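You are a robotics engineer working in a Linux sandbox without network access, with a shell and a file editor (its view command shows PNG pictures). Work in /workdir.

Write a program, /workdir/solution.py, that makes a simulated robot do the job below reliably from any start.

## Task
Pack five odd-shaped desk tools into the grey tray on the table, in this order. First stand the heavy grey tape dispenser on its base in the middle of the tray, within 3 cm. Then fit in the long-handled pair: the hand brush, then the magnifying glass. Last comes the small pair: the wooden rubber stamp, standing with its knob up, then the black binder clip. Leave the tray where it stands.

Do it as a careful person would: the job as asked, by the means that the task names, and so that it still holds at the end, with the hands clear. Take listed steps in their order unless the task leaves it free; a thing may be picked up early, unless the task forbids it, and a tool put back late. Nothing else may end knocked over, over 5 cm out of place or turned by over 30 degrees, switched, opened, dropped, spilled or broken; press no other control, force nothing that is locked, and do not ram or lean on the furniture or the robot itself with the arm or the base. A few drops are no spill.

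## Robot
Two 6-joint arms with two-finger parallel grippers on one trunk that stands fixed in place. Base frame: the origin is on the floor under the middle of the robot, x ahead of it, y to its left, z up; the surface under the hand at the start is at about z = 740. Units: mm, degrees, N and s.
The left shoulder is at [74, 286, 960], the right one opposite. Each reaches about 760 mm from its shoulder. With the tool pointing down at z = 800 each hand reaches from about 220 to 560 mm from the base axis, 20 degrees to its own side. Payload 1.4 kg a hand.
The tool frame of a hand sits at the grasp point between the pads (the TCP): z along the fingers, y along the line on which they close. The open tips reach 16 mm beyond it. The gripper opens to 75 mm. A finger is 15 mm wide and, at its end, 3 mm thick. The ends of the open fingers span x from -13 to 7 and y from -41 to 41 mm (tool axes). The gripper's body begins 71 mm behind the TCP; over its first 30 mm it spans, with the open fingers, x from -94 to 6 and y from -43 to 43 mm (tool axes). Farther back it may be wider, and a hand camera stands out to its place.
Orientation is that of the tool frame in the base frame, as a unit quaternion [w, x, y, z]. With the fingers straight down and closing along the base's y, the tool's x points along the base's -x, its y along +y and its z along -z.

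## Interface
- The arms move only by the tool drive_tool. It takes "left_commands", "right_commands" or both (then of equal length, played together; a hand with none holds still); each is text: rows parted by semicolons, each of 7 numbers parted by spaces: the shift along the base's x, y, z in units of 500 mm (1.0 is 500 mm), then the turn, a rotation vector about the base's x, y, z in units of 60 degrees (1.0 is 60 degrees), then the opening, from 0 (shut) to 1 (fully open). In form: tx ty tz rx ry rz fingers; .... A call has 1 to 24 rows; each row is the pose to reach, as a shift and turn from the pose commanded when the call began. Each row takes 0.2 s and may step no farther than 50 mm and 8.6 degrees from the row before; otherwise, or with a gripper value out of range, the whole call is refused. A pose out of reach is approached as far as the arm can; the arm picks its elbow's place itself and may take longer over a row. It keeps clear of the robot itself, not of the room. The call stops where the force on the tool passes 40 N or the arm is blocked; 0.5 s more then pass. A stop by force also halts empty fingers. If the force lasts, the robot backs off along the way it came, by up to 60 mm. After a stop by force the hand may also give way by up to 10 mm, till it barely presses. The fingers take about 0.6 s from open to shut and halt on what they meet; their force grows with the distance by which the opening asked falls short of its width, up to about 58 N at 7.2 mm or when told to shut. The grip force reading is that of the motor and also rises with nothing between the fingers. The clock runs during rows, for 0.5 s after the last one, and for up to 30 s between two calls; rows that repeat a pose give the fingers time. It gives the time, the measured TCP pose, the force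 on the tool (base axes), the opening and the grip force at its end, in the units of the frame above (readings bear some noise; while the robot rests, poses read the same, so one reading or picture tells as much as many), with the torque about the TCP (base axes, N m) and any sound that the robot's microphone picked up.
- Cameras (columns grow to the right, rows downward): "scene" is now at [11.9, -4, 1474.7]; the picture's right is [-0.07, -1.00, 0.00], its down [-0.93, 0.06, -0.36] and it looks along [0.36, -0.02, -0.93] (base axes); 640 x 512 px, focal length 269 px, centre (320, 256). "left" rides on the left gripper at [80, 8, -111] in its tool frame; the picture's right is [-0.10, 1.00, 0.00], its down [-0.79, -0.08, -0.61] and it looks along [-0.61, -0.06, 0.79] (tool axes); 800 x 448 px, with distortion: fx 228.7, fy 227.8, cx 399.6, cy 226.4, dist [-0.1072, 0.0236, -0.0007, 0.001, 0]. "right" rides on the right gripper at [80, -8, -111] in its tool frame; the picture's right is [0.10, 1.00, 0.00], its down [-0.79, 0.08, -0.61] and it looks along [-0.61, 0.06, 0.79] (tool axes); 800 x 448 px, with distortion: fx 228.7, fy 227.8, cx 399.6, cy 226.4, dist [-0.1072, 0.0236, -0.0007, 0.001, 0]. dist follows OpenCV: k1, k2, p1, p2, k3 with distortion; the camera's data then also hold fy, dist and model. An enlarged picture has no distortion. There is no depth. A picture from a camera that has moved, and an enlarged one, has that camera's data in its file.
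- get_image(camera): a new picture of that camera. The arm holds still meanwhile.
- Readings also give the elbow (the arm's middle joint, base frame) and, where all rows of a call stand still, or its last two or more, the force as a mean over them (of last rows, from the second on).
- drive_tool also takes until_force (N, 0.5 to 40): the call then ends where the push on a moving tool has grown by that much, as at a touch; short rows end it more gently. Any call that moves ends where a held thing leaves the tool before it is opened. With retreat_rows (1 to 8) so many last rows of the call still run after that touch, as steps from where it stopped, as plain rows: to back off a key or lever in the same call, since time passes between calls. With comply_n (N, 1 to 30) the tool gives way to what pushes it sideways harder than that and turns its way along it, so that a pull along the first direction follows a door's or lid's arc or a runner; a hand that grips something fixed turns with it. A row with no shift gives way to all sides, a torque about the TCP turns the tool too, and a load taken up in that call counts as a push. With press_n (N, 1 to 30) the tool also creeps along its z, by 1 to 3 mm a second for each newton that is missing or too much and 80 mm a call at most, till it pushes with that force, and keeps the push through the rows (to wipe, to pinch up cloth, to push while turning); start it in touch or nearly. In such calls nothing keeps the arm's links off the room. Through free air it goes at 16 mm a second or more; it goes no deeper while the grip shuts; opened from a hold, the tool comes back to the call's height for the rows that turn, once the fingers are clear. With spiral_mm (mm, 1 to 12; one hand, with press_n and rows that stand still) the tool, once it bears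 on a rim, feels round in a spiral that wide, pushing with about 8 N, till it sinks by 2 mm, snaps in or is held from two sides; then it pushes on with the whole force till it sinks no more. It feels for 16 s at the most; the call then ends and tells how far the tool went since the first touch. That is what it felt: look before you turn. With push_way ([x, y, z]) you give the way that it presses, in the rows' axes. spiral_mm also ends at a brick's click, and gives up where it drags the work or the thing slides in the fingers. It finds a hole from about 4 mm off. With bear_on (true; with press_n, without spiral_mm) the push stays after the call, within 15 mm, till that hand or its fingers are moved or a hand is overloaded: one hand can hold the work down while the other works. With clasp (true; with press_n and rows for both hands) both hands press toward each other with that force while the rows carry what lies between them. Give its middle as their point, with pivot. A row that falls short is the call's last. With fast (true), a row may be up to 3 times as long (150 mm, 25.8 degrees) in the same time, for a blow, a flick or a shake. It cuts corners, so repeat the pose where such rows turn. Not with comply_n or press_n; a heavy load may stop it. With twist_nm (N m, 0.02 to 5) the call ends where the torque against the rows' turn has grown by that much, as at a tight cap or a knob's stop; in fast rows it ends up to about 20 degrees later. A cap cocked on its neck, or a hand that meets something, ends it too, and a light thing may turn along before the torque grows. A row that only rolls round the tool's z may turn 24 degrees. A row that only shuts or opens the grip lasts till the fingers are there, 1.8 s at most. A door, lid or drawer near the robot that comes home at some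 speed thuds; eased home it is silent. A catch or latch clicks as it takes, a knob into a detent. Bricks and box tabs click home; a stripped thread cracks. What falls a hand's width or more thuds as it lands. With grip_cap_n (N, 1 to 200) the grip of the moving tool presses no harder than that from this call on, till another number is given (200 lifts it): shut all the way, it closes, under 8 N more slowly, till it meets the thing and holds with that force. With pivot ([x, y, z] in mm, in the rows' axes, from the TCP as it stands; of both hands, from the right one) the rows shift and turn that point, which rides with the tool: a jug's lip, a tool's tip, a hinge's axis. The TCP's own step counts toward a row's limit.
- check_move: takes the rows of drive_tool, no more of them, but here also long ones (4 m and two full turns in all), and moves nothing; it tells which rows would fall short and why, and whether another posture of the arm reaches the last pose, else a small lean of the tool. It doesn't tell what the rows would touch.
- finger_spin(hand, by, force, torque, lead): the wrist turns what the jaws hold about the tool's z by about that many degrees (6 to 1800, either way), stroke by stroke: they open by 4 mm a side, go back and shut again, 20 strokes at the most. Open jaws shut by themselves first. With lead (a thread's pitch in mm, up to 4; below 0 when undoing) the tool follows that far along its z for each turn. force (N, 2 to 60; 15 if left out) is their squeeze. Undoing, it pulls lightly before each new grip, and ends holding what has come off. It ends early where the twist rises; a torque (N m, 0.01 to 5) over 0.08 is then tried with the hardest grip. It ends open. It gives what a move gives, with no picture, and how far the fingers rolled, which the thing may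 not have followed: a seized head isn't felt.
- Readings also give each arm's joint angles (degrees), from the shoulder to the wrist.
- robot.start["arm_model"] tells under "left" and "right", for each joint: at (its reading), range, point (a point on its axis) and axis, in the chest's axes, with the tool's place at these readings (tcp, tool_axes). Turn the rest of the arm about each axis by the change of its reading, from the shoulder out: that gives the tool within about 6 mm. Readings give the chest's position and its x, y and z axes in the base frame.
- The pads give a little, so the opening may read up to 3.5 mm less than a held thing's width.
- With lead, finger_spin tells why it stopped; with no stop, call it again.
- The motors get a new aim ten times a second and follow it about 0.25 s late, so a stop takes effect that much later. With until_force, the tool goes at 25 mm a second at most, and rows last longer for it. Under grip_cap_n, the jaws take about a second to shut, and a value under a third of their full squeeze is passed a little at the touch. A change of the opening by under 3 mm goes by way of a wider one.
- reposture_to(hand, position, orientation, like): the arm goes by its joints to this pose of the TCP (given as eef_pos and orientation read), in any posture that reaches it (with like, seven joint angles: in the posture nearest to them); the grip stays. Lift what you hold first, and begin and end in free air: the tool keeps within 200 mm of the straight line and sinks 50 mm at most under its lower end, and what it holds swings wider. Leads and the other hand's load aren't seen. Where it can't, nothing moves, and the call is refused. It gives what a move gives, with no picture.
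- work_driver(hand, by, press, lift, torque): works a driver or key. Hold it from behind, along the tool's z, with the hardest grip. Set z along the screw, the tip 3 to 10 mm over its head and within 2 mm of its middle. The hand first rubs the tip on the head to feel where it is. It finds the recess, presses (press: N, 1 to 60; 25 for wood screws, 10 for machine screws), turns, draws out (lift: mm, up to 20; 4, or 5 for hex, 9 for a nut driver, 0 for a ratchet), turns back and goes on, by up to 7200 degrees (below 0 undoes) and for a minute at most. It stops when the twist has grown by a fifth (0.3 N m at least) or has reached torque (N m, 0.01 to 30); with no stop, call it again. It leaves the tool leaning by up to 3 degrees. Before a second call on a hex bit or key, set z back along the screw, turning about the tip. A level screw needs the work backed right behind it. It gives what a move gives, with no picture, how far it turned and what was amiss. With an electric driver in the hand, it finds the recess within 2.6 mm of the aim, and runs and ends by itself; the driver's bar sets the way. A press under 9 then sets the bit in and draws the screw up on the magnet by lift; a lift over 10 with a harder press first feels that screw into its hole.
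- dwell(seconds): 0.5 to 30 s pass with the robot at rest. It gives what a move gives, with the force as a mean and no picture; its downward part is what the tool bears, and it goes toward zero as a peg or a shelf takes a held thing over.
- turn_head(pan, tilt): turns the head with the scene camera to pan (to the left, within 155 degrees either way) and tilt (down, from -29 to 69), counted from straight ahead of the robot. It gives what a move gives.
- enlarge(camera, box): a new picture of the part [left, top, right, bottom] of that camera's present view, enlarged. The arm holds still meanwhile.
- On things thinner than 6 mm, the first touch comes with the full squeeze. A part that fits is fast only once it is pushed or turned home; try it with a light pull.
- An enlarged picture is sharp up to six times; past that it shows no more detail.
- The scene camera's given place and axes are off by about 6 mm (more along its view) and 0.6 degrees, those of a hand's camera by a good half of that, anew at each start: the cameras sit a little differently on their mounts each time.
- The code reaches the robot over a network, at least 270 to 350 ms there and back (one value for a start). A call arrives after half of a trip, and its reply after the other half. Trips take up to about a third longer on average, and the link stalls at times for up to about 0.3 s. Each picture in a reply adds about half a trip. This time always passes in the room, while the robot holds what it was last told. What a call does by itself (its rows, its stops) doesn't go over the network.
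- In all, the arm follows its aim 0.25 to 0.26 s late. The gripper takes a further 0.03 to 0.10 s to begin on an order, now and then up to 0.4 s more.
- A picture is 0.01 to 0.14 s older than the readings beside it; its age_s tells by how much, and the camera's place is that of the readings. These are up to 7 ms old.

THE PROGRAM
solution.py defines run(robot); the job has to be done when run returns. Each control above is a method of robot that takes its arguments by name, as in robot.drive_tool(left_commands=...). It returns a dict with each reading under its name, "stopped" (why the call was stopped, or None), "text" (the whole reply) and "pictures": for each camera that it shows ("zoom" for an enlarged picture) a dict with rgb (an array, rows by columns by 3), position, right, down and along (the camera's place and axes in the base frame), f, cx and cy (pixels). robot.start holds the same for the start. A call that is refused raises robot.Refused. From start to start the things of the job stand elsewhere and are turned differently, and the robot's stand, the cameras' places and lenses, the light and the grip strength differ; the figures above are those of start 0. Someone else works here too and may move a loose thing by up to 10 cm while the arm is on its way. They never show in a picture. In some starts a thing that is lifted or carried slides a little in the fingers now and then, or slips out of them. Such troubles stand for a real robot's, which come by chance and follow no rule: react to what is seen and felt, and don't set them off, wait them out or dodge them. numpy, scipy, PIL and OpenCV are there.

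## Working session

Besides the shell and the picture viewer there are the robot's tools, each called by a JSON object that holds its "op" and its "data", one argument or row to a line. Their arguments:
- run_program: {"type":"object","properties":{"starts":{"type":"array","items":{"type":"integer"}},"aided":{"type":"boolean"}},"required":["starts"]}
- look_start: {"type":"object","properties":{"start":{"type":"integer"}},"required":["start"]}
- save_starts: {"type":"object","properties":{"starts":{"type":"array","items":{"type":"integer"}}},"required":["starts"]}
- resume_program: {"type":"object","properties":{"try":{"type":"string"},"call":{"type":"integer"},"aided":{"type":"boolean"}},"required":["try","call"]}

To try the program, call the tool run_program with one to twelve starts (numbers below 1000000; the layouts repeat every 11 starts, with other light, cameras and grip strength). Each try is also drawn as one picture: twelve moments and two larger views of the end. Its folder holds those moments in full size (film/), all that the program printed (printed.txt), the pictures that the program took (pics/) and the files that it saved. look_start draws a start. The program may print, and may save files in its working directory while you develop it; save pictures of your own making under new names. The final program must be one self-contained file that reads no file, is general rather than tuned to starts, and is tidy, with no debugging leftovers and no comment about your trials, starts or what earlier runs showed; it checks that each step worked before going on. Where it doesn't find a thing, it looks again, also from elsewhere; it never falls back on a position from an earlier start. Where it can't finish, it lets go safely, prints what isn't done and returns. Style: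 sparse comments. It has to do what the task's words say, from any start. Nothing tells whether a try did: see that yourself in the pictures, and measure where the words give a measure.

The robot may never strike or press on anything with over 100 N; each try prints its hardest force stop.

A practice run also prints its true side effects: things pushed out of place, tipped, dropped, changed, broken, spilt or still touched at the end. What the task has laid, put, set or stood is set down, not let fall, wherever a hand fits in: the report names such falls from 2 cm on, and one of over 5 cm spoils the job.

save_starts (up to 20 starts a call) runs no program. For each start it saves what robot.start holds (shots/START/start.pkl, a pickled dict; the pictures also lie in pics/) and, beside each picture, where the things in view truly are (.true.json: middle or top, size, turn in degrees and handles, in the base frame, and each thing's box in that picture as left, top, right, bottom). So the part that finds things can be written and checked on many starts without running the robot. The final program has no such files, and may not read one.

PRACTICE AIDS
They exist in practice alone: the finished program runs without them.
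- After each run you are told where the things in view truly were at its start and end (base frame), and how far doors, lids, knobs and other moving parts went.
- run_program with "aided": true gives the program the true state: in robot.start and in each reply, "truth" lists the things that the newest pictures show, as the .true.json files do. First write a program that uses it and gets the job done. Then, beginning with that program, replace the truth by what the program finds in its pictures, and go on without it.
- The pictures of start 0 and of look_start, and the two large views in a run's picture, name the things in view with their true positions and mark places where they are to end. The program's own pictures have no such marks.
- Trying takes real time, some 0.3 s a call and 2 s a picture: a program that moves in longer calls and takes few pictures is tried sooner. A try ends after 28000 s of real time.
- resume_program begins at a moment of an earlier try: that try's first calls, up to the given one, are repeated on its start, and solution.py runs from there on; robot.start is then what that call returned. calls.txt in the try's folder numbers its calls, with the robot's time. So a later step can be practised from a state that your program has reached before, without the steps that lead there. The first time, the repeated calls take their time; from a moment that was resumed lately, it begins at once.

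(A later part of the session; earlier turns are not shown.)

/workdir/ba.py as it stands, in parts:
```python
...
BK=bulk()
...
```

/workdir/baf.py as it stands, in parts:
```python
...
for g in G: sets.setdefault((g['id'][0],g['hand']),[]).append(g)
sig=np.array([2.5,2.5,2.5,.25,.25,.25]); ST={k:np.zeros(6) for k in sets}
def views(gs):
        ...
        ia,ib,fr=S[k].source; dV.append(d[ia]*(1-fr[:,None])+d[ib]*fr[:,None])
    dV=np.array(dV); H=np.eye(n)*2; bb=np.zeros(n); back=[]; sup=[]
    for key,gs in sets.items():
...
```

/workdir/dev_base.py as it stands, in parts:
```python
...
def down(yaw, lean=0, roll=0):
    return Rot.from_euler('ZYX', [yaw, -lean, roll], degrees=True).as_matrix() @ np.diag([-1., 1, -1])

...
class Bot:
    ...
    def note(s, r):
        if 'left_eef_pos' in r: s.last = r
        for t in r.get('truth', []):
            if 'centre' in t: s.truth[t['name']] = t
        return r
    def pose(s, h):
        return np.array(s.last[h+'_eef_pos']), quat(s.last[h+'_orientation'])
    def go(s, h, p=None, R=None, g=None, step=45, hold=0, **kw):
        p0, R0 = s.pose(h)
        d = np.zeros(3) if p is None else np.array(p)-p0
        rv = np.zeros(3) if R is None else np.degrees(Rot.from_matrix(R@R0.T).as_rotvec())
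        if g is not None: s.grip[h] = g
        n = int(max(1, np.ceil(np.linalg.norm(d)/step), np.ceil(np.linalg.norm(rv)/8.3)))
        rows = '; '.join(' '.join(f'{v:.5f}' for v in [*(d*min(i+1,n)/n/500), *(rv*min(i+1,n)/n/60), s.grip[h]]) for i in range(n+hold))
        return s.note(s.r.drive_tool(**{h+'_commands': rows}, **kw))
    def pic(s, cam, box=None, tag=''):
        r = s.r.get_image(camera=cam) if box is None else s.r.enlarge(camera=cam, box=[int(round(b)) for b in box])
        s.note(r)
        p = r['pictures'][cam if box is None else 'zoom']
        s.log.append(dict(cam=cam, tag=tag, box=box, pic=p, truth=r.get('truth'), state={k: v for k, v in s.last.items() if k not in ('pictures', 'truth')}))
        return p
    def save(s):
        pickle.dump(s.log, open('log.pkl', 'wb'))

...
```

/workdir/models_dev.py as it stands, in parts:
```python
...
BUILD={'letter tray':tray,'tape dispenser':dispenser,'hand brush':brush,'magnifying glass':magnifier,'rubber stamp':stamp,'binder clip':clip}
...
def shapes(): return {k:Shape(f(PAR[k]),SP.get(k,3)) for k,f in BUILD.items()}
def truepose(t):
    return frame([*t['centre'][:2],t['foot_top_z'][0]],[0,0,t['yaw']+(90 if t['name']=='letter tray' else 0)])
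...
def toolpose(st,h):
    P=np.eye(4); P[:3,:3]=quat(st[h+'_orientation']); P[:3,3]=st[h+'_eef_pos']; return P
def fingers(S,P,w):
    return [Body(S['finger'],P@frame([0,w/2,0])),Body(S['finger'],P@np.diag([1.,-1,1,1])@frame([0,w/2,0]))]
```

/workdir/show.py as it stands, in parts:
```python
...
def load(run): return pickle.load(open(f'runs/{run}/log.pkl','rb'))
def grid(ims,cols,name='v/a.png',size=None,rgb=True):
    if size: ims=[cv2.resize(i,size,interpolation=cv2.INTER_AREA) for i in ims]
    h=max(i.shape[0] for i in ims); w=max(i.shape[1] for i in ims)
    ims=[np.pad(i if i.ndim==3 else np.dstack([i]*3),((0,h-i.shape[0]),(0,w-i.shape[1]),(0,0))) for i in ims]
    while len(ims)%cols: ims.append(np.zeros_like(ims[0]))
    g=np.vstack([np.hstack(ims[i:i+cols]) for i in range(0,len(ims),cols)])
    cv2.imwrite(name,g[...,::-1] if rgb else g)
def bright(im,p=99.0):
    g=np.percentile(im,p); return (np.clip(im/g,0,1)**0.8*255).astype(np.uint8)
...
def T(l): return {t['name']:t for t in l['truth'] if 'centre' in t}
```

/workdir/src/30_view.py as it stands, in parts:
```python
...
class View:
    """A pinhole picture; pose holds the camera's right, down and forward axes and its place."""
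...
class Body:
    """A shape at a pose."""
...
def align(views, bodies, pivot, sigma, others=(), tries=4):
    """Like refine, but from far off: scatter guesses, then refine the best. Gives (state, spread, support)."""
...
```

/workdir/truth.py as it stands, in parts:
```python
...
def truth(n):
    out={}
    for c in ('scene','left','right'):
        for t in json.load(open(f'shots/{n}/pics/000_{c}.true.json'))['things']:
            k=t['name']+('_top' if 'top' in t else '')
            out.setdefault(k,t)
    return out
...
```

View /workdir/v/a.png

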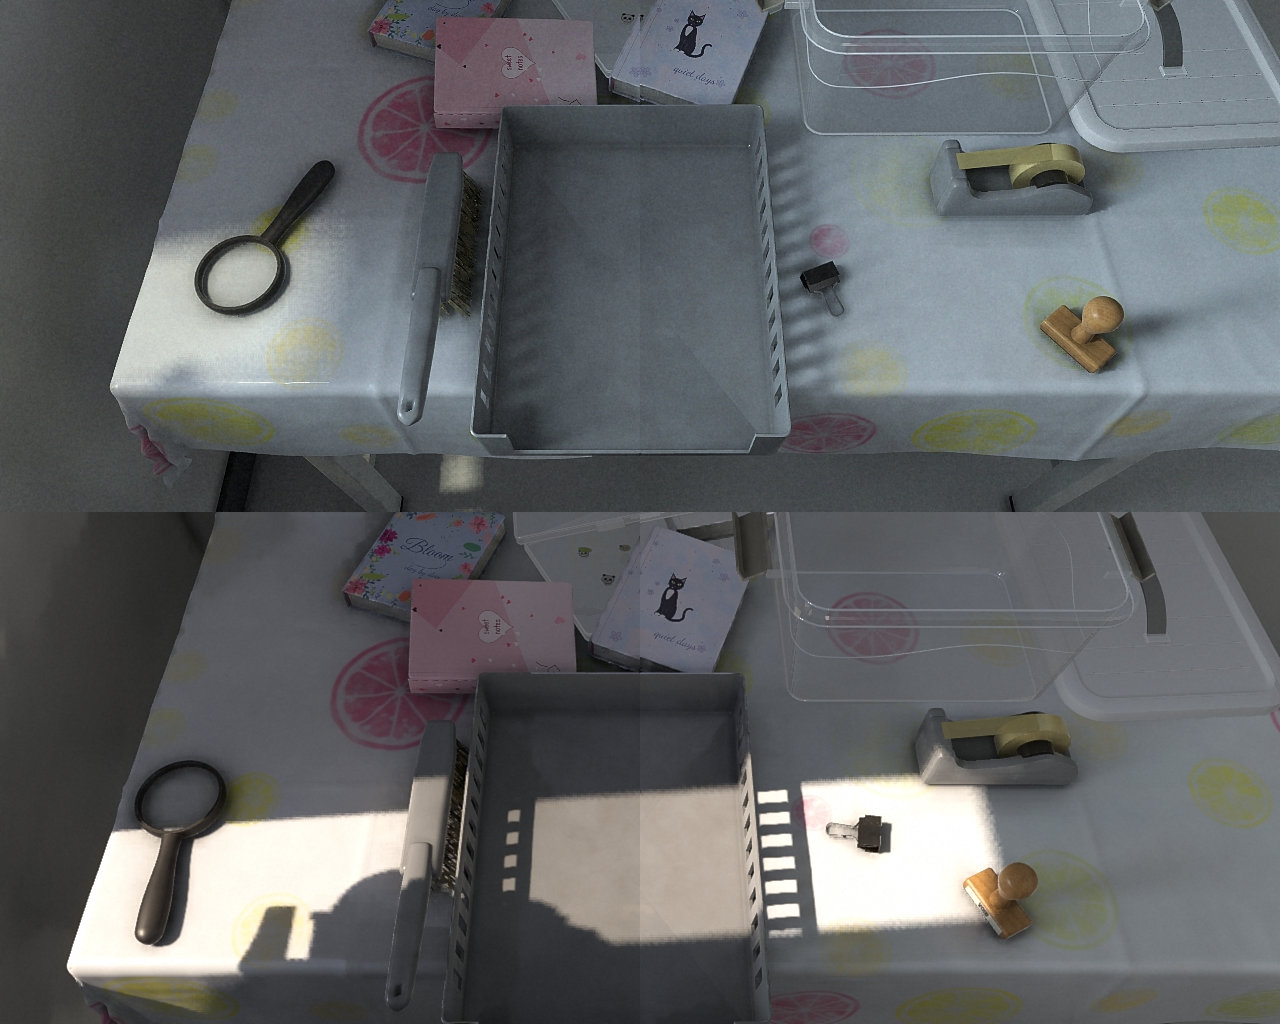

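```bash
cd /workdir && export OMP_NUM_THREADS=1 OPENBLAS_NUM_THREADS=1 && python - <<'E'
import json
P=json.load(open('par.json')); P['finger']={}; json.dump(P,open('par.json','w'))
E
sed -i 's/H=np.eye(n)\*2; bb=np.zeros(n)/H=np.diag([1e6 if a in ("z0","i0") else 2 for a in keys]); bb=np.zeros(n)/' baf.py && sed -i 's/sig=np.array(\[2.5,2.5,2.5,.25,.25,.25\])/sig=np.array([3,2.5,3,.25,.25,.25])/' baf.py && time python baf.py
```

```text
3 0.422 [-0.09 -0.21 -3.78  0.    0.1   0.01] [3.96 1.92 2.74 0.13 0.04 0.08]
2 0.481 [-0.81 -0.28 -0.11 -0.02  0.09  0.03] [4.25 2.15 2.72 0.17 0.06 0.12]
1.5 0.481 [-0.83 -0.27  0.58 -0.05  0.04  0.04] [4.27 2.18 2.73 0.19 0.06 0.13]
1 0.479 [-0.87 -0.13  1.2  -0.02  0.02  0.03] [4.16 2.23 2.68 0.14 0.06 0.11]
1 0.477 [-0.75 -0.13  1.32 -0.02  0.01  0.03] [4.16 2.24 2.73 0.14 0.05 0.11]
0.8 0.475 [-0.67 -0.11  1.2  -0.02  0.    0.02] [4.13 2.23 2.73 0.12 0.05 0.09]
0.8 0.476 [-0.52 -0.11  1.1  -0.03  0.    0.02] [4.13 2.22 2.7  0.12 0.05 0.09]
{'z0': 16.0, 'a0': -7.9, 'o0': 1.5, 'i0': 0.0, 'j0': 1.1, 'x0': 7.5, 'a1': -19.4, 'o1': 7.2, 'i1': 3.3, 'j1': 1.7, 'x1': 2.6, 'a2': -37.8, 'o2': 12.3, 'i2': 3.4, 'j2': 3.0, 'a3': -54.8, 'o3': 21.4, 'i3': 4.7, 'j3': 3.9, 'a4': -75.0, 'o4': 27.2, 'i4': 5.5, 'j4': 3.5}
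real	0m45.910s
user	0m44.283s
sys	0m1.138s
```

```bash
cd /workdir && cat dev_base.py > solution.py && cat >> solution.py <<'E'

def run(robot):
    b = Bot(robot); np.set_printoptions(precision=1, suppress=True)
    b.go('left', [200, 520, 960], down(0)); b.go('right', [200, -520, 960], down(0))
    b.note(robot.turn_head(pan=0, tilt=60))
    b.pic('scene', [80, 150, 320, 342], 'tile'); b.pic('scene', [320, 150, 560, 342], 'tile')
    for h in ('left', 'right'):
        for g in (1, .5, 0):
            r = b.go(h, g=g, hold=3); print(h, g, r[h+'_gripper_width'], r[h+'_gripper_force'])
            b.pic(h, [200, 112, 600, 336], 'finger')
        b.go(h, g=1, hold=3)
    h = 'right'
    def rel(d, tag='', n=None, hold=0, **kw):
        p0, R0 = b.pose(h); t0 = b.last['t']
        n = n or int(max(1, np.ceil(np.linalg.norm(d)/45)))
        rows = '; '.join(' '.join(f'{v:.5f}' for v in [*(np.array(d)*min(i+1,n)/n/500), 0, 0, 0, b.grip[h]]) for i in range(n+hold))
        r = b.note(robot.drive_tool(right_commands=rows, **kw)); p, R = b.pose(h)
        print(tag, d, kw, 'moved', p-p0, 'turn', Rot.from_matrix(R@R0.T).as_rotvec(degrees=True), 'z', p[2].round(1), 'F', r[h+'_ft_force'], 'dt', round(r['t']-t0, 1), r['stopped'])
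        return r
    tray = b.truth['letter tray']['centre']
    b.go(h, [tray[0]-20, tray[1]-20, 900], down(45)); print(b.pose(h)[0])
    rel([0, 0, -40]); b.pic(h, [0, 0, 800, 448], 'a')
    for d in ([0,0,-10],[0,0,-3],[0,0,-3],[0,0,3],[0,0,3],[0,0,3],[0,0,10]): rel(d)
    b.pic(h, [0, 0, 800, 448], 'b')
    for d in ([0,0,-10],[3,0,0],[3,0,0],[3,0,0]): rel(d)
    b.pic(h, [0, 0, 800, 448], 'c')
    for d in ([-3,0,0],[-3,0,0],[-3,0,0]): rel(d)
    b.pic(h, [0, 0, 800, 448], 'd')
    for d in ([0,3,0],[0,3,0],[0,3,0]): rel(d)
    b.pic(h, [0, 0, 800, 448], 'e')
    for d in ([0,-3,0],[0,-3,0],[0,-3,0]): rel(d)
    b.pic(h, [0, 0, 800, 448], 'f')
    rel([0,0,15]); r = rel([0,0,-30], until_force=4); print(r['text'])
    rel([0,0,-30], until_force=4)
    b.pic(h, [0, 0, 800, 448], 'g')
    for f in (3, 6, 10):
        r = rel([0,0,-60], until_force=f, n=12)
        if f == 3: print(r['text'])
        b.pic(h, [0, 0, 800, 448], 'touch')
        rel([0,0,0]); rel([0,0,3]); rel([0,0,25]); rel([0,0,-10])
    rel([0,0,120])
    b.save()
E
```

```text
(no output)
```

{"op": "run_program", "data": {
  "starts": [33,35],
  "aided": true
}}

```text
start 33: the program ran to its end; ended at 77 s after 70 calls; force stops 0; side effects: none; picture: runs/006_start33/film.png
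truly, at the start (base frame, mm): tape dispenser middle [431.0, -403.0, 776.0], turned -90.0 degrees; letter tray top [410.0, -33.0, 744.0], turned -90.0 degrees; hand brush middle [388.0, 145.0, 779.0], turned 0.0 degrees; magnifying glass middle [466.0, 290.0, 749.0], turned 71.0 degrees; rubber stamp middle [338.0, -398.0, 779.0], turned -66.0 degrees; binder clip middle [327.0, -212.0, 748.0], turned 108.0 degrees; letter tray middle [410.0, -33.0, 772.0], turned -90.0 degrees; pink notebook cover middle [654.0, 87.0, 785.0], turned to -0.0 degrees (shut 0.0, open 185.0); pink notebook middle [654.0, 89.0, 771.0], turned 4.0 degrees; left box latch middle [684.0, -163.0, 876.0], turned to 120.0 degrees (shut 0.0, open 120.0)
truly, at the end (base frame, mm): tape dispenser middle [431.0, -403.0, 776.0], turned -90.0 degrees; letter tray top [410.0, -33.0, 744.0], turned -90.0 degrees; hand brush middle [388.0, 145.0, 779.0], turned 0.0 degrees; magnifying glass middle [466.0, 290.0, 749.0], turned 71.0 degrees; rubber stamp middle [338.0, -398.0, 779.0], turned -66.0 degrees; binder clip middle [327.0, -212.0, 748.0], turned 108.0 degrees; letter tray middle [410.0, -33.0, 772.0], turned -90.0 degrees; left box latch middle [684.0, -163.0, 876.0], turned to 120.0 degrees (shut 0.0, open 120.0); pink notebook cover middle [654.0, 87.0, 785.0], turned to -0.0 degrees (shut 0.0, open 185.0); pink notebook middle [654.0, 89.0, 771.0], turned 4.0 degrees; lilac notebook cover middle [700.0, -101.0, 778.0], turned to -0.0 degrees (shut 0.0, open 185.0); lilac notebook middle [702.0, -100.0, 764.0], turned -111.0 degrees; storage box middle [684.0, -348.0, 822.0], turned -90.0 degrees; four-sticker case lid middle [797.0, -68.0, 752.0], turned to -0.0 degrees (shut 0.0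, open 175.0); four-sticker case middle [796.0, -69.0, 745.0], turned -61.0 degrees; three-sticker case catch middle [812.0, -35.0, 778.0], turned to -0.0 degrees (shut 0.0, open 80.0)
truly, parts that move: pink notebook cover turns from 0 (shut) to 185 (open) degrees: -0 at the start, -0 to -0 on the way, -0 at the end; left box latch turns from 0 (shut) to 120 (open) degrees: 120 at the start, 120 to 120 on the way, 120 at the end; lilac notebook cover turns from 0 (shut) to 185 (open) degrees: -0 at the start, -0 to -0 on the way, -0 at the end; four-sticker case lid turns from 0 (shut) to 175 (open) degrees: -0 at the start, -0 to -0 on the way, -0 at the end; three-sticker case catch turns from 0 (shut) to 80 (open) degrees: -0 at the start, -0 to -0 on the way, -0 at the end
ng as the tool got
t: 55.2
left_eef_pos: [198.8, 520.2, 960.3]
left_orientation: [-0.002, -0.002, 1.0, 0.0]
left_ft_force: [0.0, 0.0, 0.5]
left_wrist_torque: [0.02, 0.0, 0.03]
left_gripper_width: 75.1
left_gripper_force: 0.1
left_joint angles: [-50.2, 3.4, 0.0, 105.6, 71.1, 90.1, -50.0]
left_elbow: [82.9, 326.8, 1223.9]
right_eef_pos: [384.0, -52.7, 858.6]
right_orientation: [-0.007, -0.385, 0.923, -0.001]
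right_ft_force: [-0.9, -1.1, -1.0]
right_wrist_torque: [-0.01, 0.0, -0.04]
right_gripper_width: 75.1
right_gripper_force: 0.0
right_joint angles: [38.1, 45.1, 0.0, 69.6, 66.1, 89.9, -7.2]
right_elbow: [223.1, -172.0, 1146.0]
right joints allow a turn about the tool's z of: [130.0, -110.0]
chest position: [0.0, 0.0, 959.9]
chest axes: [[1.0, 0.0, 0.0], [0.0, 1.0, 0.0], [0.0, 0.0, 1.0]]
head pan, tilt: [0.1, 59.9]
stopped in row 2 (right hand): the force on the tool changed by as much as was asked; the commanded pose now lies on the row's line, as far along as the tool got
 [0, 0, 0] {} moved [0.  0.1 0.1] turn [0. 0. 0.] z 858.7 F [-1.8, -1.0, -0.8] dt 1.4 None
 [0, 0, 3] {} moved [-1.  -1.2  0.7] turn [-0.2  0.2  0. ] z 859.4 F [-1.8, -0.9, -1.2] dt 1.0 None
 [0, 0, 25] {} moved [-0.4 -0.4 19.9] turn [-0.5  0.7  0. ] z 879.3 F [-1.5, -0.9, -1.8] dt 1.1 None
 [0, 0, -10] {} moved [ 1.8  1.1 -5. ] turn [ 0.5 -0.5 -0. ] z 874.3 F [0.8, 1.1, -0.1] dt 1.0 None
 [0, 0, -60] {'until_force': 6} moved [  1.4   2.4 -50.2] turn [ 0.8 -1.  -0. ] z 824.1 F [0.1, 0.6, 1.4] dt 3.2 None
 [0, 0, 0] {} moved [ 0.  -0.1 -0.1] turn [0. 0. 0.] z 824.0 F [0.3, -1.2, 2.2] dt 1.4 None
 [0, 0, 3] {} moved [ 0.  -0.6  0.2] turn [-0.   0.1 -0.1] z 824.2 F [-2.4, -1.7, 0.3] dt 1.1 None
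 [0, 0, 25] {} moved [-5.8 -4.  12. ] turn [-1.4  1.8  0.1] z 836.2 F [0.1, -0.5, -3.3] dt 1.0 None
 [0, 0, -10] {} moved [ 4.9  3.  -1.6] turn [ 0.8 -1.1 -0.1] z 834.6 F [6.6, 4.3, 0.9] dt 1.0 None
 [0, 0, -60] {'until_force': 10} moved [  2.    2.6 -52.5] turn [ 0.6 -0.8 -0. ] z 782.1 F [-0.1, 0.5, 1.9] dt 3.2 None
 [0, 0, 0] {} moved [-0.1  0.   0. ] turn [0. 0. 0.] z 782.1 F [0.2, -1.1, 1.0] dt 1.4 None
 [0, 0, 3] {} moved [-0.7 -0.4  0.2] turn [-0.   0.1  0.1] z 782.3 F [-1.4, -1.4, 1.1] dt 1.0 None
 [0, 0, 25] {} moved [-6.3 -5.4 11.5] turn [-1.4  1.8  0. ] z 793.8 F [0.4, 0.6, -3.0] dt 1.0 None
 [0, 0, -10] {} moved [ 5.4  3.9 -0.8] turn [ 0.9 -1.2 -0.1] z 793.0 F [0.5, 0.8, 0.8] dt 1.0 None
 [0, 0, 120] {} moved [ -1.   -1.2 114.4] turn [-0.5  0.7  0.3] z 907.4 F [3.2, 2.4, -0.6] dt 1.4 None

start 35: the program ran to its end; ended at 86 s after 70 calls; force stops 0; side effects: none; picture: runs/006_start35/film.png
truly, at the start (base frame, mm): tape dispenser middle [419.0, -373.0, 776.0], turned -90.0 degrees; letter tray top [366.0, 13.0, 744.0], turned -89.0 degrees; hand brush middle [338.0, 195.0, 779.0], turned 0.0 degrees; magnifying glass middle [342.0, 314.0, 749.0], turned 156.0 degrees; rubber stamp middle [338.0, -274.0, 779.0], turned -144.0 degrees; binder clip middle [300.0, -180.0, 748.0], turned -49.0 degrees; letter tray middle [366.0, 13.0, 772.0], turned -89.0 degrees; pink notebook cover middle [604.0, 137.0, 785.0], turned to -0.0 degrees (shut 0.0, open 185.0); pink notebook middle [604.0, 139.0, 771.0], turned 4.0 degrees; left box latch middle [634.0, -113.0, 876.0], turned to 120.0 degrees (shut 0.0, open 120.0); lilac notebook cover middle [650.0, -51.0, 778.0], turned to -0.0 degrees (shut 0.0, open 185.0); right box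 latch middle [634.0, -483.0, 876.0], turned to 120.0 degrees (shut 0.0, open 120.0); lilac notebook middle [652.0, -50.0, 764.0], turned -111.0 degrees
truly, at the end (base frame, mm): tape dispenser middle [419.0, -373.0, 776.0], turned -90.0 degrees; letter tray top [366.0, 13.0, 744.0], turned -89.0 degrees; hand brush middle [338.0, 195.0, 779.0], turned 0.0 degrees; magnifying glass middle [342.0, 314.0, 749.0], turned 156.0 degrees; rubber stamp middle [338.0, -274.0, 779.0], turned -144.0 degrees; binder clip middle [300.0, -180.0, 748.0], turned -49.0 degrees; letter tray middle [366.0, 13.0, 772.0], turned -89.0 degrees; left box latch middle [634.0, -113.0, 876.0], turned to 120.0 degrees (shut 0.0, open 120.0); pink notebook cover middle [604.0, 137.0, 785.0], turned to -0.0 degrees (shut 0.0, open 185.0); lilac notebook cover middle [650.0, -51.0, 778.0], turned to -0.0 degrees (shut 0.0, open 185.0); pink notebook middle [604.0, 139.0, 771.0], turned 4.0 degrees; lilac notebook middle [652.0, -50.0, 764.0], turned -111.0 degrees; storage box middle [634.0, -298.0, 822.0], turned -90.0 degrees; four-sticker case lid middle [747.0, -18.0, 752.0], turned to -0.0 degrees (shut 0.0, open 175.0); four-sticker case middle [746.0, -19.0, 745.0], turned -61.0 degrees; three-sticker case catch middle [762.0, 15.0, 778.0], turned to -0.0 degrees (shut 0.0, open 80.0)
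truly, parts that move: pink notebook cover turns from 0 (shut) to 185 (open) degrees: -0 at the start, -0 to -0 on the way, -0 at the end; left box latch turns from 0 (shut) to 120 (open) degrees: 120 at the start, 120 to 120 on the way, 120 at the end; lilac notebook cover turns from 0 (shut) to 185 (open) degrees: -0 at the start, -0 to -0 on the way, -0 at the end; right box latch turns from 0 (shut) to 120 (open) degrees: 120 at the start, 120 to 120 on the way, 120 at the end; four-sticker case lid turns from 0 (shut) to 175 (open) degrees: -0 at the start, -0 to -0 on the way, -0 at the end; three-sticker case catch turns from 0 (shut) to 80 (open) degrees: -0 at the start, -0 to -0 on the way, -0 at the end
62.5
left_eef_pos: [201.3, 520.6, 958.8]
left_orientation: [-0.001, -0.001, 1.0, 0.001]
left_ft_force: [-0.7, -0.1, -0.8]
left_wrist_torque: [0.05, 0.0, 0.03]
left_gripper_width: 75.0
left_gripper_force: 0.1
left_joint angles: [-49.9, 3.7, 0.0, 105.6, 70.7, 90.2, -49.8]
left_elbow: [83.9, 327.8, 1223.1]
right_eef_pos: [343.2, -5.9, 859.1]
right_orientation: [-0.006, -0.383, 0.924, -0.002]
right_ft_force: [-2.4, -0.4, -0.2]
right_wrist_torque: [-0.01, 0.04, -0.05]
right_gripper_width: 75.0
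right_gripper_force: 0.0
right_joint angles: [46.0, 45.2, 0.0, 69.3, 66.2, 90.0, 0.9]
right_elbow: [204.1, -151.0, 1145.9]
right joints allow a turn about the tool's z of: [120.0, -120.0]
chest position: [-0.1, -0.0, 960.0]
chest axes: [[1.0, 0.0, 0.0], [0.0, 1.0, 0.0], [0.0, 0.0, 1.0]]
head pan, tilt: [0.1, 60.0]
stopped in row 2 (right hand): the force on the tool changed by as much as was asked; the commanded pose now lies on the row's line, as far along as the tool got
 [0, 0, 0] {} moved [ 0.  -0.2  0. ] turn [-0.1 -0.1  0. ] z 859.1 F [-0.3, -0.1, 0.0] dt 1.7 None
 [0, 0, 3] {} moved [-1.  -1.2  0.4] turn [-0.4  0.3  0.1] z 859.5 F [-2.7, -2.3, -1.2] dt 1.1 None
 [0, 0, 25] {} moved [-0.6 -1.  19.6] turn [-0.4  0.4 -0.1] z 879.1 F [-1.2, 0.3, -2.5] dt 1.1 None
 [0, 0, -10] {} moved [ 0.9  1.  -6.8] turn [ 0.3 -0.2 -0. ] z 872.3 F [1.0, 1.3, 0.1] dt 1.1 None
 [0, 0, -60] {'until_force': 6} moved [  2.1   3.5 -48.7] turn [ 1.1 -1.1 -0. ] z 823.6 F [-0.6, 0.9, 2.1] dt 3.3 None
 [0, 0, 0] {} moved [ 0.  -0.2  0. ] turn [-0.   0.1  0. ] z 823.6 F [-0.9, 0.2, 2.1] dt 1.7 None
 [0, 0, 3] {} moved [-0.2 -0.2  0.2] turn [0. 0. 0.] z 823.8 F [-1.4, -0.7, 1.2] dt 1.1 None
 [0, 0, 25] {} moved [-3.5 -4.8 12.4] turn [-1.5  1.3  0. ] z 836.2 F [-2.5, -2.3, -2.6] dt 1.2 None
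 [0, 0, -10] {} moved [ 3.1  3.7 -1.3] turn [ 0.8 -0.8  0.1] z 834.9 F [1.1, 2.3, 0.2] dt 1.2 None
 [0, 0, -60] {'until_force': 10} moved [  0.3   1.9 -53. ] turn [ 0.7 -0.6 -0. ] z 781.9 F [-0.2, -0.3, 1.8] dt 3.4 None
 [0, 0, 0] {} moved [-0.1 -0.1 -0.1] turn [0. 0. 0.] z 781.8 F [-1.1, -0.1, 1.2] dt 1.8 None
 [0, 0, 3] {} moved [-0.3 -0.4  0.3] turn [-0.   0.1  0. ] z 782.1 F [-1.2, -0.4, 0.6] dt 1.2 None
 [0, 0, 25] {} moved [-5.3 -6.1 10.5] turn [-1.6  1.4 -0.1] z 792.6 F [-2.0, -1.6, -2.4] dt 1.0 None
 [0, 0, -10] {} moved [ 3.7  3.8 -1.8] turn [ 0.8 -0.8  0.1] z 790.8 F [-2.0, 0.0, -0.9] dt 1.2 None
 [0, 0, 120] {} moved [  1.3  -2.2 114.9] turn [-0.4  0.3 -0.1] z 905.7 F [-1.4, -0.6, -3.1] dt 1.5 None
```

```bash
cd /workdir && grep -E "moved|^(left|right) [01]|stopped" runs/006_start33/printed.txt | cut -c1-200; echo; grep -E "moved|^(left|right) [01]" runs/006_start35/printed.txt | head -32| cut -c1-160
```

```text
left 1 75.1 0.1
left 0.5 38.1 0.0
left 0 0.0 44.3
right 1 75.1 0.1
right 0.5 38.1 0.1
right 0 0.0 44.3
 [0, 0, -40] {} moved [  1.5   1.4 -37.3] turn [ 0.2 -0.3 -0. ] z 865.9 F [-3.8, -3.4, 1.3] dt 1.0 None
 [0, 0, -10] {} moved [ 0.3  0.2 -9.1] turn [0. 0. 0.] z 856.8 F [3.0, 2.1, 1.8] dt 1.4 None
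 [0, 0, -3] {} moved [-0.3  0.3 -2.9] turn [0. 0. 0.] z 853.9 F [0.0, -1.3, 1.1] dt 1.0 None
 [0, 0, -3] {} moved [ 0.5  0.3 -3.1] turn [0. 0. 0.] z 850.8 F [4.0, 3.6, 1.5] dt 1.1 None
 [0, 0, 3] {} moved [-0.4 -1.  -0.4] turn [-0.2  0.2  0. ] z 850.4 F [-1.8, -0.7, -0.6] dt 1.1 None
 [0, 0, 3] {} moved [-1.9 -1.1  0.4] turn [-0.3  0.4  0. ] z 850.8 F [-3.5, -3.5, -0.4] dt 1.0 None
 [0, 0, 3] {} moved [-0.3  0.4  1.8] turn [-0.   0.1  0.1] z 852.6 F [-2.5, -1.5, -1.3] dt 0.9 None
 [0, 0, 10] {} moved [-1.1 -1.5  5.3] turn [-0.4  0.4  0. ] z 857.9 F [1.5, 1.1, -1.3] dt 1.0 None
 [0, 0, -10] {} moved [ 2.4  2.4 -3.3] turn [ 0.7 -0.7 -0. ] z 854.6 F [1.1, 2.1, 1.9] dt 1.5 None
 [3, 0, 0] {} moved [ 1.4 -0.9  0.9] turn [0. 0. 0.] z 855.5 F [-5.5, -4.1, -1.5] dt 1.0 None
 [3, 0, 0] {} moved [2.7 1.5 0.8] turn [ 0.  -0.1 -0. ] z 856.3 F [-5.2, -3.2, -0.2] dt 1.0 None
 [3, 0, 0] {} moved [3.4 0.7 0.5] turn [-0.  -0.   0.1] z 856.8 F [-6.9, -4.0, -0.6] dt 1.0 None
 [-3, 0, 0] {} moved [0.  0.4 0. ] turn [ 0.  -0.1 -0.2] z 856.8 F [0.1, 0.4, 0.8] dt 1.4 None
 [-3, 0, 0] {} moved [-4.9 -2.4 -5.6] turn [-0.6  0.6  0.3] z 851.2 F [8.0, 6.7, -0.9] dt 1.0 None
 [-3, 0, 0] {} moved [-3.2 -1.8 -3.3] turn [-0.2  0.2 -0.1] z 847.9 F [4.9, 3.9, 0.1] dt 1.0 None
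 [0, 3, 0] {} moved [-0.9  2.1  0.7] turn [0.  0.  0.1] z 848.6 F [-2.1, -1.0, -1.6] dt 1.5 None
 [0, 3, 0] {} moved [1.3 4.1 2.9] turn [ 0.4 -0.4 -0. ] z 851.5 F [-3.2, -2.8, -0.9] dt 1.0 None
 [0, 3, 0] {} moved [1.  3.8 3.7] turn [ 0.4 -0.3  0. ] z 855.2 F [-6.1, -5.3, -0.8] dt 1.0 None
 [0, -3, 0] {} moved [ 0.6 -0.5 -0.1] turn [ 0.   0.  -0.1] z 855.1 F [1.7, 1.2, 0.6] dt 1.4 None
 [0, -3, 0] {} moved [-1.4 -3.  -2.3] turn [-0.4  0.3  0. ] z 852.8 F [5.1, 4.3, 0.1] dt 1.1 None
 [0, -3, 0] {} moved [-2.6 -2.6 -4. ] turn [-0.3  0.5  0.1] z 848.8 F [1.4, 1.5, -0.4] dt 1.0 None
 [0, 0, 15] {} moved [-1.9 -2.4 12. ] turn [-0.3  0.4 -0.1] z 860.8 F [-4.7, -3.2, -2.9] dt 1.4 None
 [0, 0, -30] {'until_force': 4} moved [ 0.1  1.4 -0.5] turn [ 0.2 -0.2  0.1] z 860.3 F [-0.4, 0.0, -0.2] dt 1.2 stopped in row 1 (right hand): the force on the tool changed by as much as was asked; th
stopped in row 1 (right hand): the force on the tool changed by as much as was asked; the commanded pose now lies on the row's line, as far along as the tool got
 [0, 0, -30] {'until_force': 4} moved [-0.3 -0.1 -0.4] turn [-0.1  0.1  0. ] z 859.9 F [-2.1, -1.3, -0.1] dt 1.2 stopped in row 1 (right hand): the force on the tool changed by as much as was asked; t
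 [0, 0, -60] {'until_force': 3} moved [-0.7 -0.7 -1.3] turn [-0.   0.1 -0. ] z 858.6 F [-0.9, -1.1, -1.0] dt 1.6 stopped in row 2 (right hand): the force on the tool changed by as much as was asked; t
stopped in row 2 (right hand): the force on the tool changed by as much as was asked; the commanded pose now lies on the row's line, as far along as the tool got
 [0, 0, 0] {} moved [0.  0.1 0.1] turn [0. 0. 0.] z 858.7 F [-1.8, -1.0, -0.8] dt 1.4 None
 [0, 0, 3] {} moved [-1.  -1.2  0.7] turn [-0.2  0.2  0. ] z 859.4 F [-1.8, -0.9, -1.2] dt 1.0 None
 [0, 0, 25] {} moved [-0.4 -0.4 19.9] turn [-0.5  0.7  0. ] z 879.3 F [-1.5, -0.9, -1.8] dt 1.1 None
 [0, 0, -10] {} moved [ 1.8  1.1 -5. ] turn [ 0.5 -0.5 -0. ] z 874.3 F [0.8, 1.1, -0.1] dt 1.0 None
 [0, 0, -60] {'until_force': 6} moved [  1.4   2.4 -50.2] turn [ 0.8 -1.  -0. ] z 824.1 F [0.1, 0.6, 1.4] dt 3.2 None
 [0, 0, 0] {} moved [ 0.  -0.1 -0.1] turn [0. 0. 0.] z 824.0 F [0.3, -1.2, 2.2] dt 1.4 None
 [0, 0, 3] {} moved [ 0.  -0.6  0.2] turn [-0.   0.1 -0.1] z 824.2 F [-2.4, -1.7, 0.3] dt 1.1 None
 [0, 0, 25] {} moved [-5.8 -4.  12. ] turn [-1.4  1.8  0.1] z 836.2 F [0.1, -0.5, -3.3] dt 1.0 None
 [0, 0, -10] {} moved [ 4.9  3.  -1.6] turn [ 0.8 -1.1 -0.1] z 834.6 F [6.6, 4.3, 0.9] dt 1.0 None
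 [0, 0, -60] {'until_force': 10} moved [  2.    2.6 -52.5] turn [ 0.6 -0.8 -0. ] z 782.1 F [-0.1, 0.5, 1.9] dt 3.2 None
 [0, 0, 0] {} moved [-0.1  0.   0. ] turn [0. 0. 0.] z 782.1 F [0.2, -1.1, 1.0] dt 1.4 None
 [0, 0, 3] {} moved [-0.7 -0.4  0.2] turn [-0.   0.1  0.1] z 782.3 F [-1.4, -1.4, 1.1] dt 1.0 None
 [0, 0, 25] {} moved [-6.3 -5.4 11.5] turn [-1.4  1.8  0. ] z 793.8 F [0.4, 0.6, -3.0] dt 1.0 None
 [0, 0, -10] {} moved [ 5.4  3.9 -0.8] turn [ 0.9 -1.2 -0.1] z 793.0 F [0.5, 0.8, 0.8] dt 1.0 None
 [0, 0, 120] {} moved [ -1.   -1.2 114.4] turn [-0.5  0.7  0.3] z 907.4 F [3.2, 2.4, -0.6] dt 1.4 None

left 1 75.0 0.0
left 0.5 38.1 0.0
left 0 0.0 45.8
right 1 75.0 0.0
right 0.5 38.1 0.1
right 0 0.0 45.7
 [0, 0, -40] {} moved [ -0.4  -0.3 -37.1] turn [-0.1  0.1 -0.1] z 866.4 F [-3.8, -4.2, 0.4] dt 1.2 None
 [0, 0, -10] {} moved [ 0.3  0.9 -9.4] turn [ 0.1 -0.1  0. ] z 857.0 F [0.7, 0.2, 1.2] dt 1.7 None
 [0, 0, -3] {} moved [ 0.1  0.4 -2.7] turn [ 0.  -0.1 -0. ] z 854.3 F [-0.3, -0.7, 1.4] dt 1.1 None
 [0, 0, -3] {} moved [ 0.  -0.1 -3.4] turn [-0.   0.1  0. ] z 850.9 F [-3.6, -2.7, 2.6] dt 1.2 None
 [0, 0, 3] {} moved [-0.3 -0.2  0.4] turn [-0.   0.1 -0. ] z 851.3 F [-1.4, 0.1, 0.4] dt 1.1 None
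 [0, 0, 3] {} moved [-1.3 -1.2  0.4] turn [-0.3  0.2  0. ] z 851.7 F [-5.7, -6.4, -0.7] dt 1.2 None
 [0, 0, 3] {} moved [0.5 0.1 2.9] turn [0. 0. 0.] z 854.6 F [-2.4, -4.4, 0.2] dt 1.2 None
 [0, 0, 10] {} moved [-0.8 -1.3  6.3] turn [-0.4  0.3 -0. ] z 860.9 F [1.5, 1.2, -1.8] dt 1.2 None
 [0, 0, -10] {} moved [ 1.5  1.3 -5.3] turn [ 0.4 -0.3  0. ] z 855.6 F [1.2, 1.9, 1.2] dt 1.6 None
 [3, 0, 0] {} moved [ 1.2 -0.4  0.8] turn [ 0.  -0.1  0.1] z 856.4 F [-4.6, -4.3, -0.1] dt 1.1 None
 [3, 0, 0] {} moved [ 2.3  1.1 -0.4] turn [ 0.2 -0.2  0.1] z 856.0 F [-4.8, -5.1, -0.7] dt 1.2 None
 [3, 0, 0] {} moved [3.7 0.4 1.1] turn [ 0.1 -0.1  0. ] z 857.1 F [-8.7, -5.8, 0.0] dt 1.1 None
 [-3, 0, 0] {} moved [-0.3  0.2 -0.5] turn [-0.1  0.1 -0. ] z 856.6 F [0.6, 1.5, 0.9] dt 1.7 None
 [-3, 0, 0] {} moved [-4.5 -2.3 -4. ] turn [-0.7  0.7  0.1] z 852.6 F [2.7, 1.3, -0.2] dt 1.2 None
 [-3, 0, 0] {} moved [-2.7 -1.8 -3.2] turn [-0.3  0.4 -0.2] z 849.4 F [4.5, 4.2, 0.7] dt 1.0 None
 [0, 3, 0] {} moved [-0.7  2.2  0.5] turn [ 0.  -0.1  0. ] z 849.9 F [-0.3, -1.6, -1.3] dt 1.8 None
 [0, 3, 0] {} moved [1.3 4.5 4.1] turn [ 0.6 -0.6  0.1] z 854.0 F [-2.8, -3.3, -0.2] dt 1.1 None
 [0, 3, 0] {} moved [1.1 4.1 3.5] turn [ 0.4 -0.3 -0.1] z 857.5 F [-3.9, -4.8, -0.7] dt 1.2 None
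 [0, -3, 0] {} moved [ 1.1 -0.6  0.4] turn [ 0.1 -0.2 -0. ] z 857.9 F [4.5, 4.0, 1.2] dt 1.8 None
 [0, -3, 0] {} moved [-2.7 -3.4 -3.9] turn [-0.5  0.5 -0. ] z 854.0 F [3.6, 4.9, 0.1] dt 1.0 None
 [0, -3, 0] {} moved [-2.  -3.9 -4.1] turn [-0.6  0.6 -0. ] z 849.9 F [4.3, 4.9, 0.2] dt 1.3 None
 [0, 0, 15] {} moved [-1.2 -1.6 10.9] turn [-0.4  0.3 -0. ] z 860.8 F [0.3, 0.5, -2.7] dt 1.8 None
 [0, 0, -30] {'until_force': 4} moved [ 0.   0.9 -0.3] turn [ 0.3 -0.   0.1] z 860.5 F [0.2, -0.1, 0.0] dt 1.2 stopped in row 1 (right hand): the force on the t
 [0, 0, -30] {'until_force': 4} moved [-1.4 -0.6 -1.3] turn [-0.3  0.1  0. ] z 859.2 F [-1.4, -1.8, -1.3] dt 1.3 stopped in row 1 (right hand): the force on the
 [0, 0, -60] {'until_force': 3} moved [ 1.3  0.8 -0.1] turn [ 0.3 -0.1 -0.2] z 859.1 F [-2.4, -0.4, -0.2] dt 1.9 stopped in row 2 (right hand): the force on the
 [0, 0, 0] {} moved [ 0.  -0.2  0. ] turn [-0.1 -0.1  0. ] z 859.1 F [-0.3, -0.1, 0.0] dt 1.7 None
```

```bash
cd /workdir && export OMP_NUM_THREADS=1 OPENBLAS_NUM_THREADS=1 && cat > t5.py <<'E'
from ba import *
np.set_printoptions(precision=1,suppress=True)
S=shapes(); ims=[]
for n in (33,35):
    L=load(f'006_start{n}'); tr={}
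    for l in L: tr.update(T(l))
    poses={k:truepose(t) for k,t in tr.items() if k in BUILD}
    if n==33: ims=[l['pic']['rgb'] for l in L[2:8]]
    for l in L[8:]:
        P=toolpose(l['state'],'right'); v=View.of(l['pic'])
        B=[Body(S[k],p) for k,p in poses.items()]; O=fingers(S,P,75)+[Body(BK,P)]
        t0=time.time(); st,cov,q=align([v],B,P[:3,3],np.array([5,5,5,3,3,2]),O)
        print(n,l['tag'],P[:3,3],st,np.sqrt(np.diag(cov)),round(q,2),round(time.time()-t0,2))
grid([bright(i) for i in ims],2)
E
python t5.py
```

```text
33 a [390.2 -52.3 865.9] [-1.3 -0.4  1.8 -0.9 -0.4 -2.7] [0.4 0.3 0.2 0.1 0.1 0.1] 0.35 0.54
33 b [387.  -54.7 857.9] [-0.8 -1.2  2.3 -1.1 -0.3 -2.7] [0.3 0.3 0.2 0.1 0.1 0.1] 0.33 0.49
33 c [396.9 -51.  856.8] [-0.3 -2.1  2.  -1.1 -0.3 -3. ] [0.3 0.3 0.2 0.1 0.1 0.1] 0.35 0.5
33 d [388.8 -54.8 847.9] [-1.4 -0.3  2.4 -1.  -0.5 -2.6] [0.4 0.3 0.2 0.1 0.1 0.1] 0.35 0.46
33 e [390.2 -44.8 855.2] [-1.7 -0.2  2.2 -0.9 -0.4 -2.6] [0.3 0.3 0.2 0.1 0.1 0.1] 0.35 0.45
33 f [386.8 -50.9 848.8] [-0.4 -2.1  2.4 -0.9 -0.6 -3. ] [0.3 0.3 0.2 0.1 0.1 0.1] 0.34 0.44
33 g [384.7 -52.  859.9] [-0.9 -1.3  2.  -1.  -0.5 -2.9] [0.4 0.3 0.2 0.1 0.1 0.1] 0.33 0.51
33 touch [384.  -52.7 858.6] [-0.6 -2.   2.2 -1.  -0.4 -2.8] [0.3 0.3 0.2 0.1 0.1 0.1] 0.34 0.42
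33 touch [385.8 -50.7 824.1] [-0.1 -1.   2.2 -1.2 -0.2 -2.8] [0.3 0.2 0.2 0.1 0.1 0.1] 0.38 0.43
33 touch [386.9 -49.8 782.1] [-0.3 -0.4  2.3 -1.4 -0.2 -2.9] [0.2 0.2 0.1 0.1 0.1 0.1] 0.43 0.43
35 a [346.7  -5.4 866.4] [-9.8 18.   4.   3.6 -2.8 -4.1] [0.3 0.2 0.2 0.1 0.1 0.1] 0.41 0.45
35 b [345.2  -6.8 860.9] [-9.6 17.6  4.2  3.5 -2.8 -4.2] [0.3 0.2 0.2 0.1 0.1 0.1] 0.41 0.42
35 c [353.9  -4.4 857.1] [-8.3 16.1  4.2  3.4 -2.6 -4.3] [0.3 0.2 0.2 0.1 0.1 0.1] 0.42 0.42
35 d [346.4  -8.3 849.4] [-9.6 18.3  4.6  3.4 -2.8 -4.1] [0.3 0.2 0.2 0.1 0.1 0.1] 0.42 0.45
35 e [348.1   2.5 857.5] [-10.2  18.6   4.4   3.5  -2.6  -4.1] [0.3 0.2 0.2 0.1 0.1 0.1] 0.42 0.42
35 f [344.5  -5.4 849.9] [-8.2 16.7  4.6  3.5 -2.8 -4.4] [0.3 0.2 0.2 0.1 0.1 0.1] 0.42 0.44
35 g [341.9  -6.7 859.2] [-9.3 16.7  3.8  3.5 -2.8 -4.3] [0.3 0.2 0.2 0.1 0.1 0.1] 0.41 0.45
35 touch [343.2  -5.9 859.1] [-9.1 17.1  3.9  3.5 -2.7 -4.3] [0.3 0.2 0.2 0.1 0.1 0.1] 0.4 0.49
35 touch [344.6  -3.8 823.6] [-9.1 17.7  3.8  3.5 -2.7 -4.3] [0.3 0.2 0.2 0.1 0.1 0.1] 0.47 0.46
35 touch [344.3  -3.4 781.9] [-9.2 18.4  4.1  3.4 -2.6 -4.2] [0.2 0.2 0.1 0.1 0.1 0.1] 0.5 0.57
```

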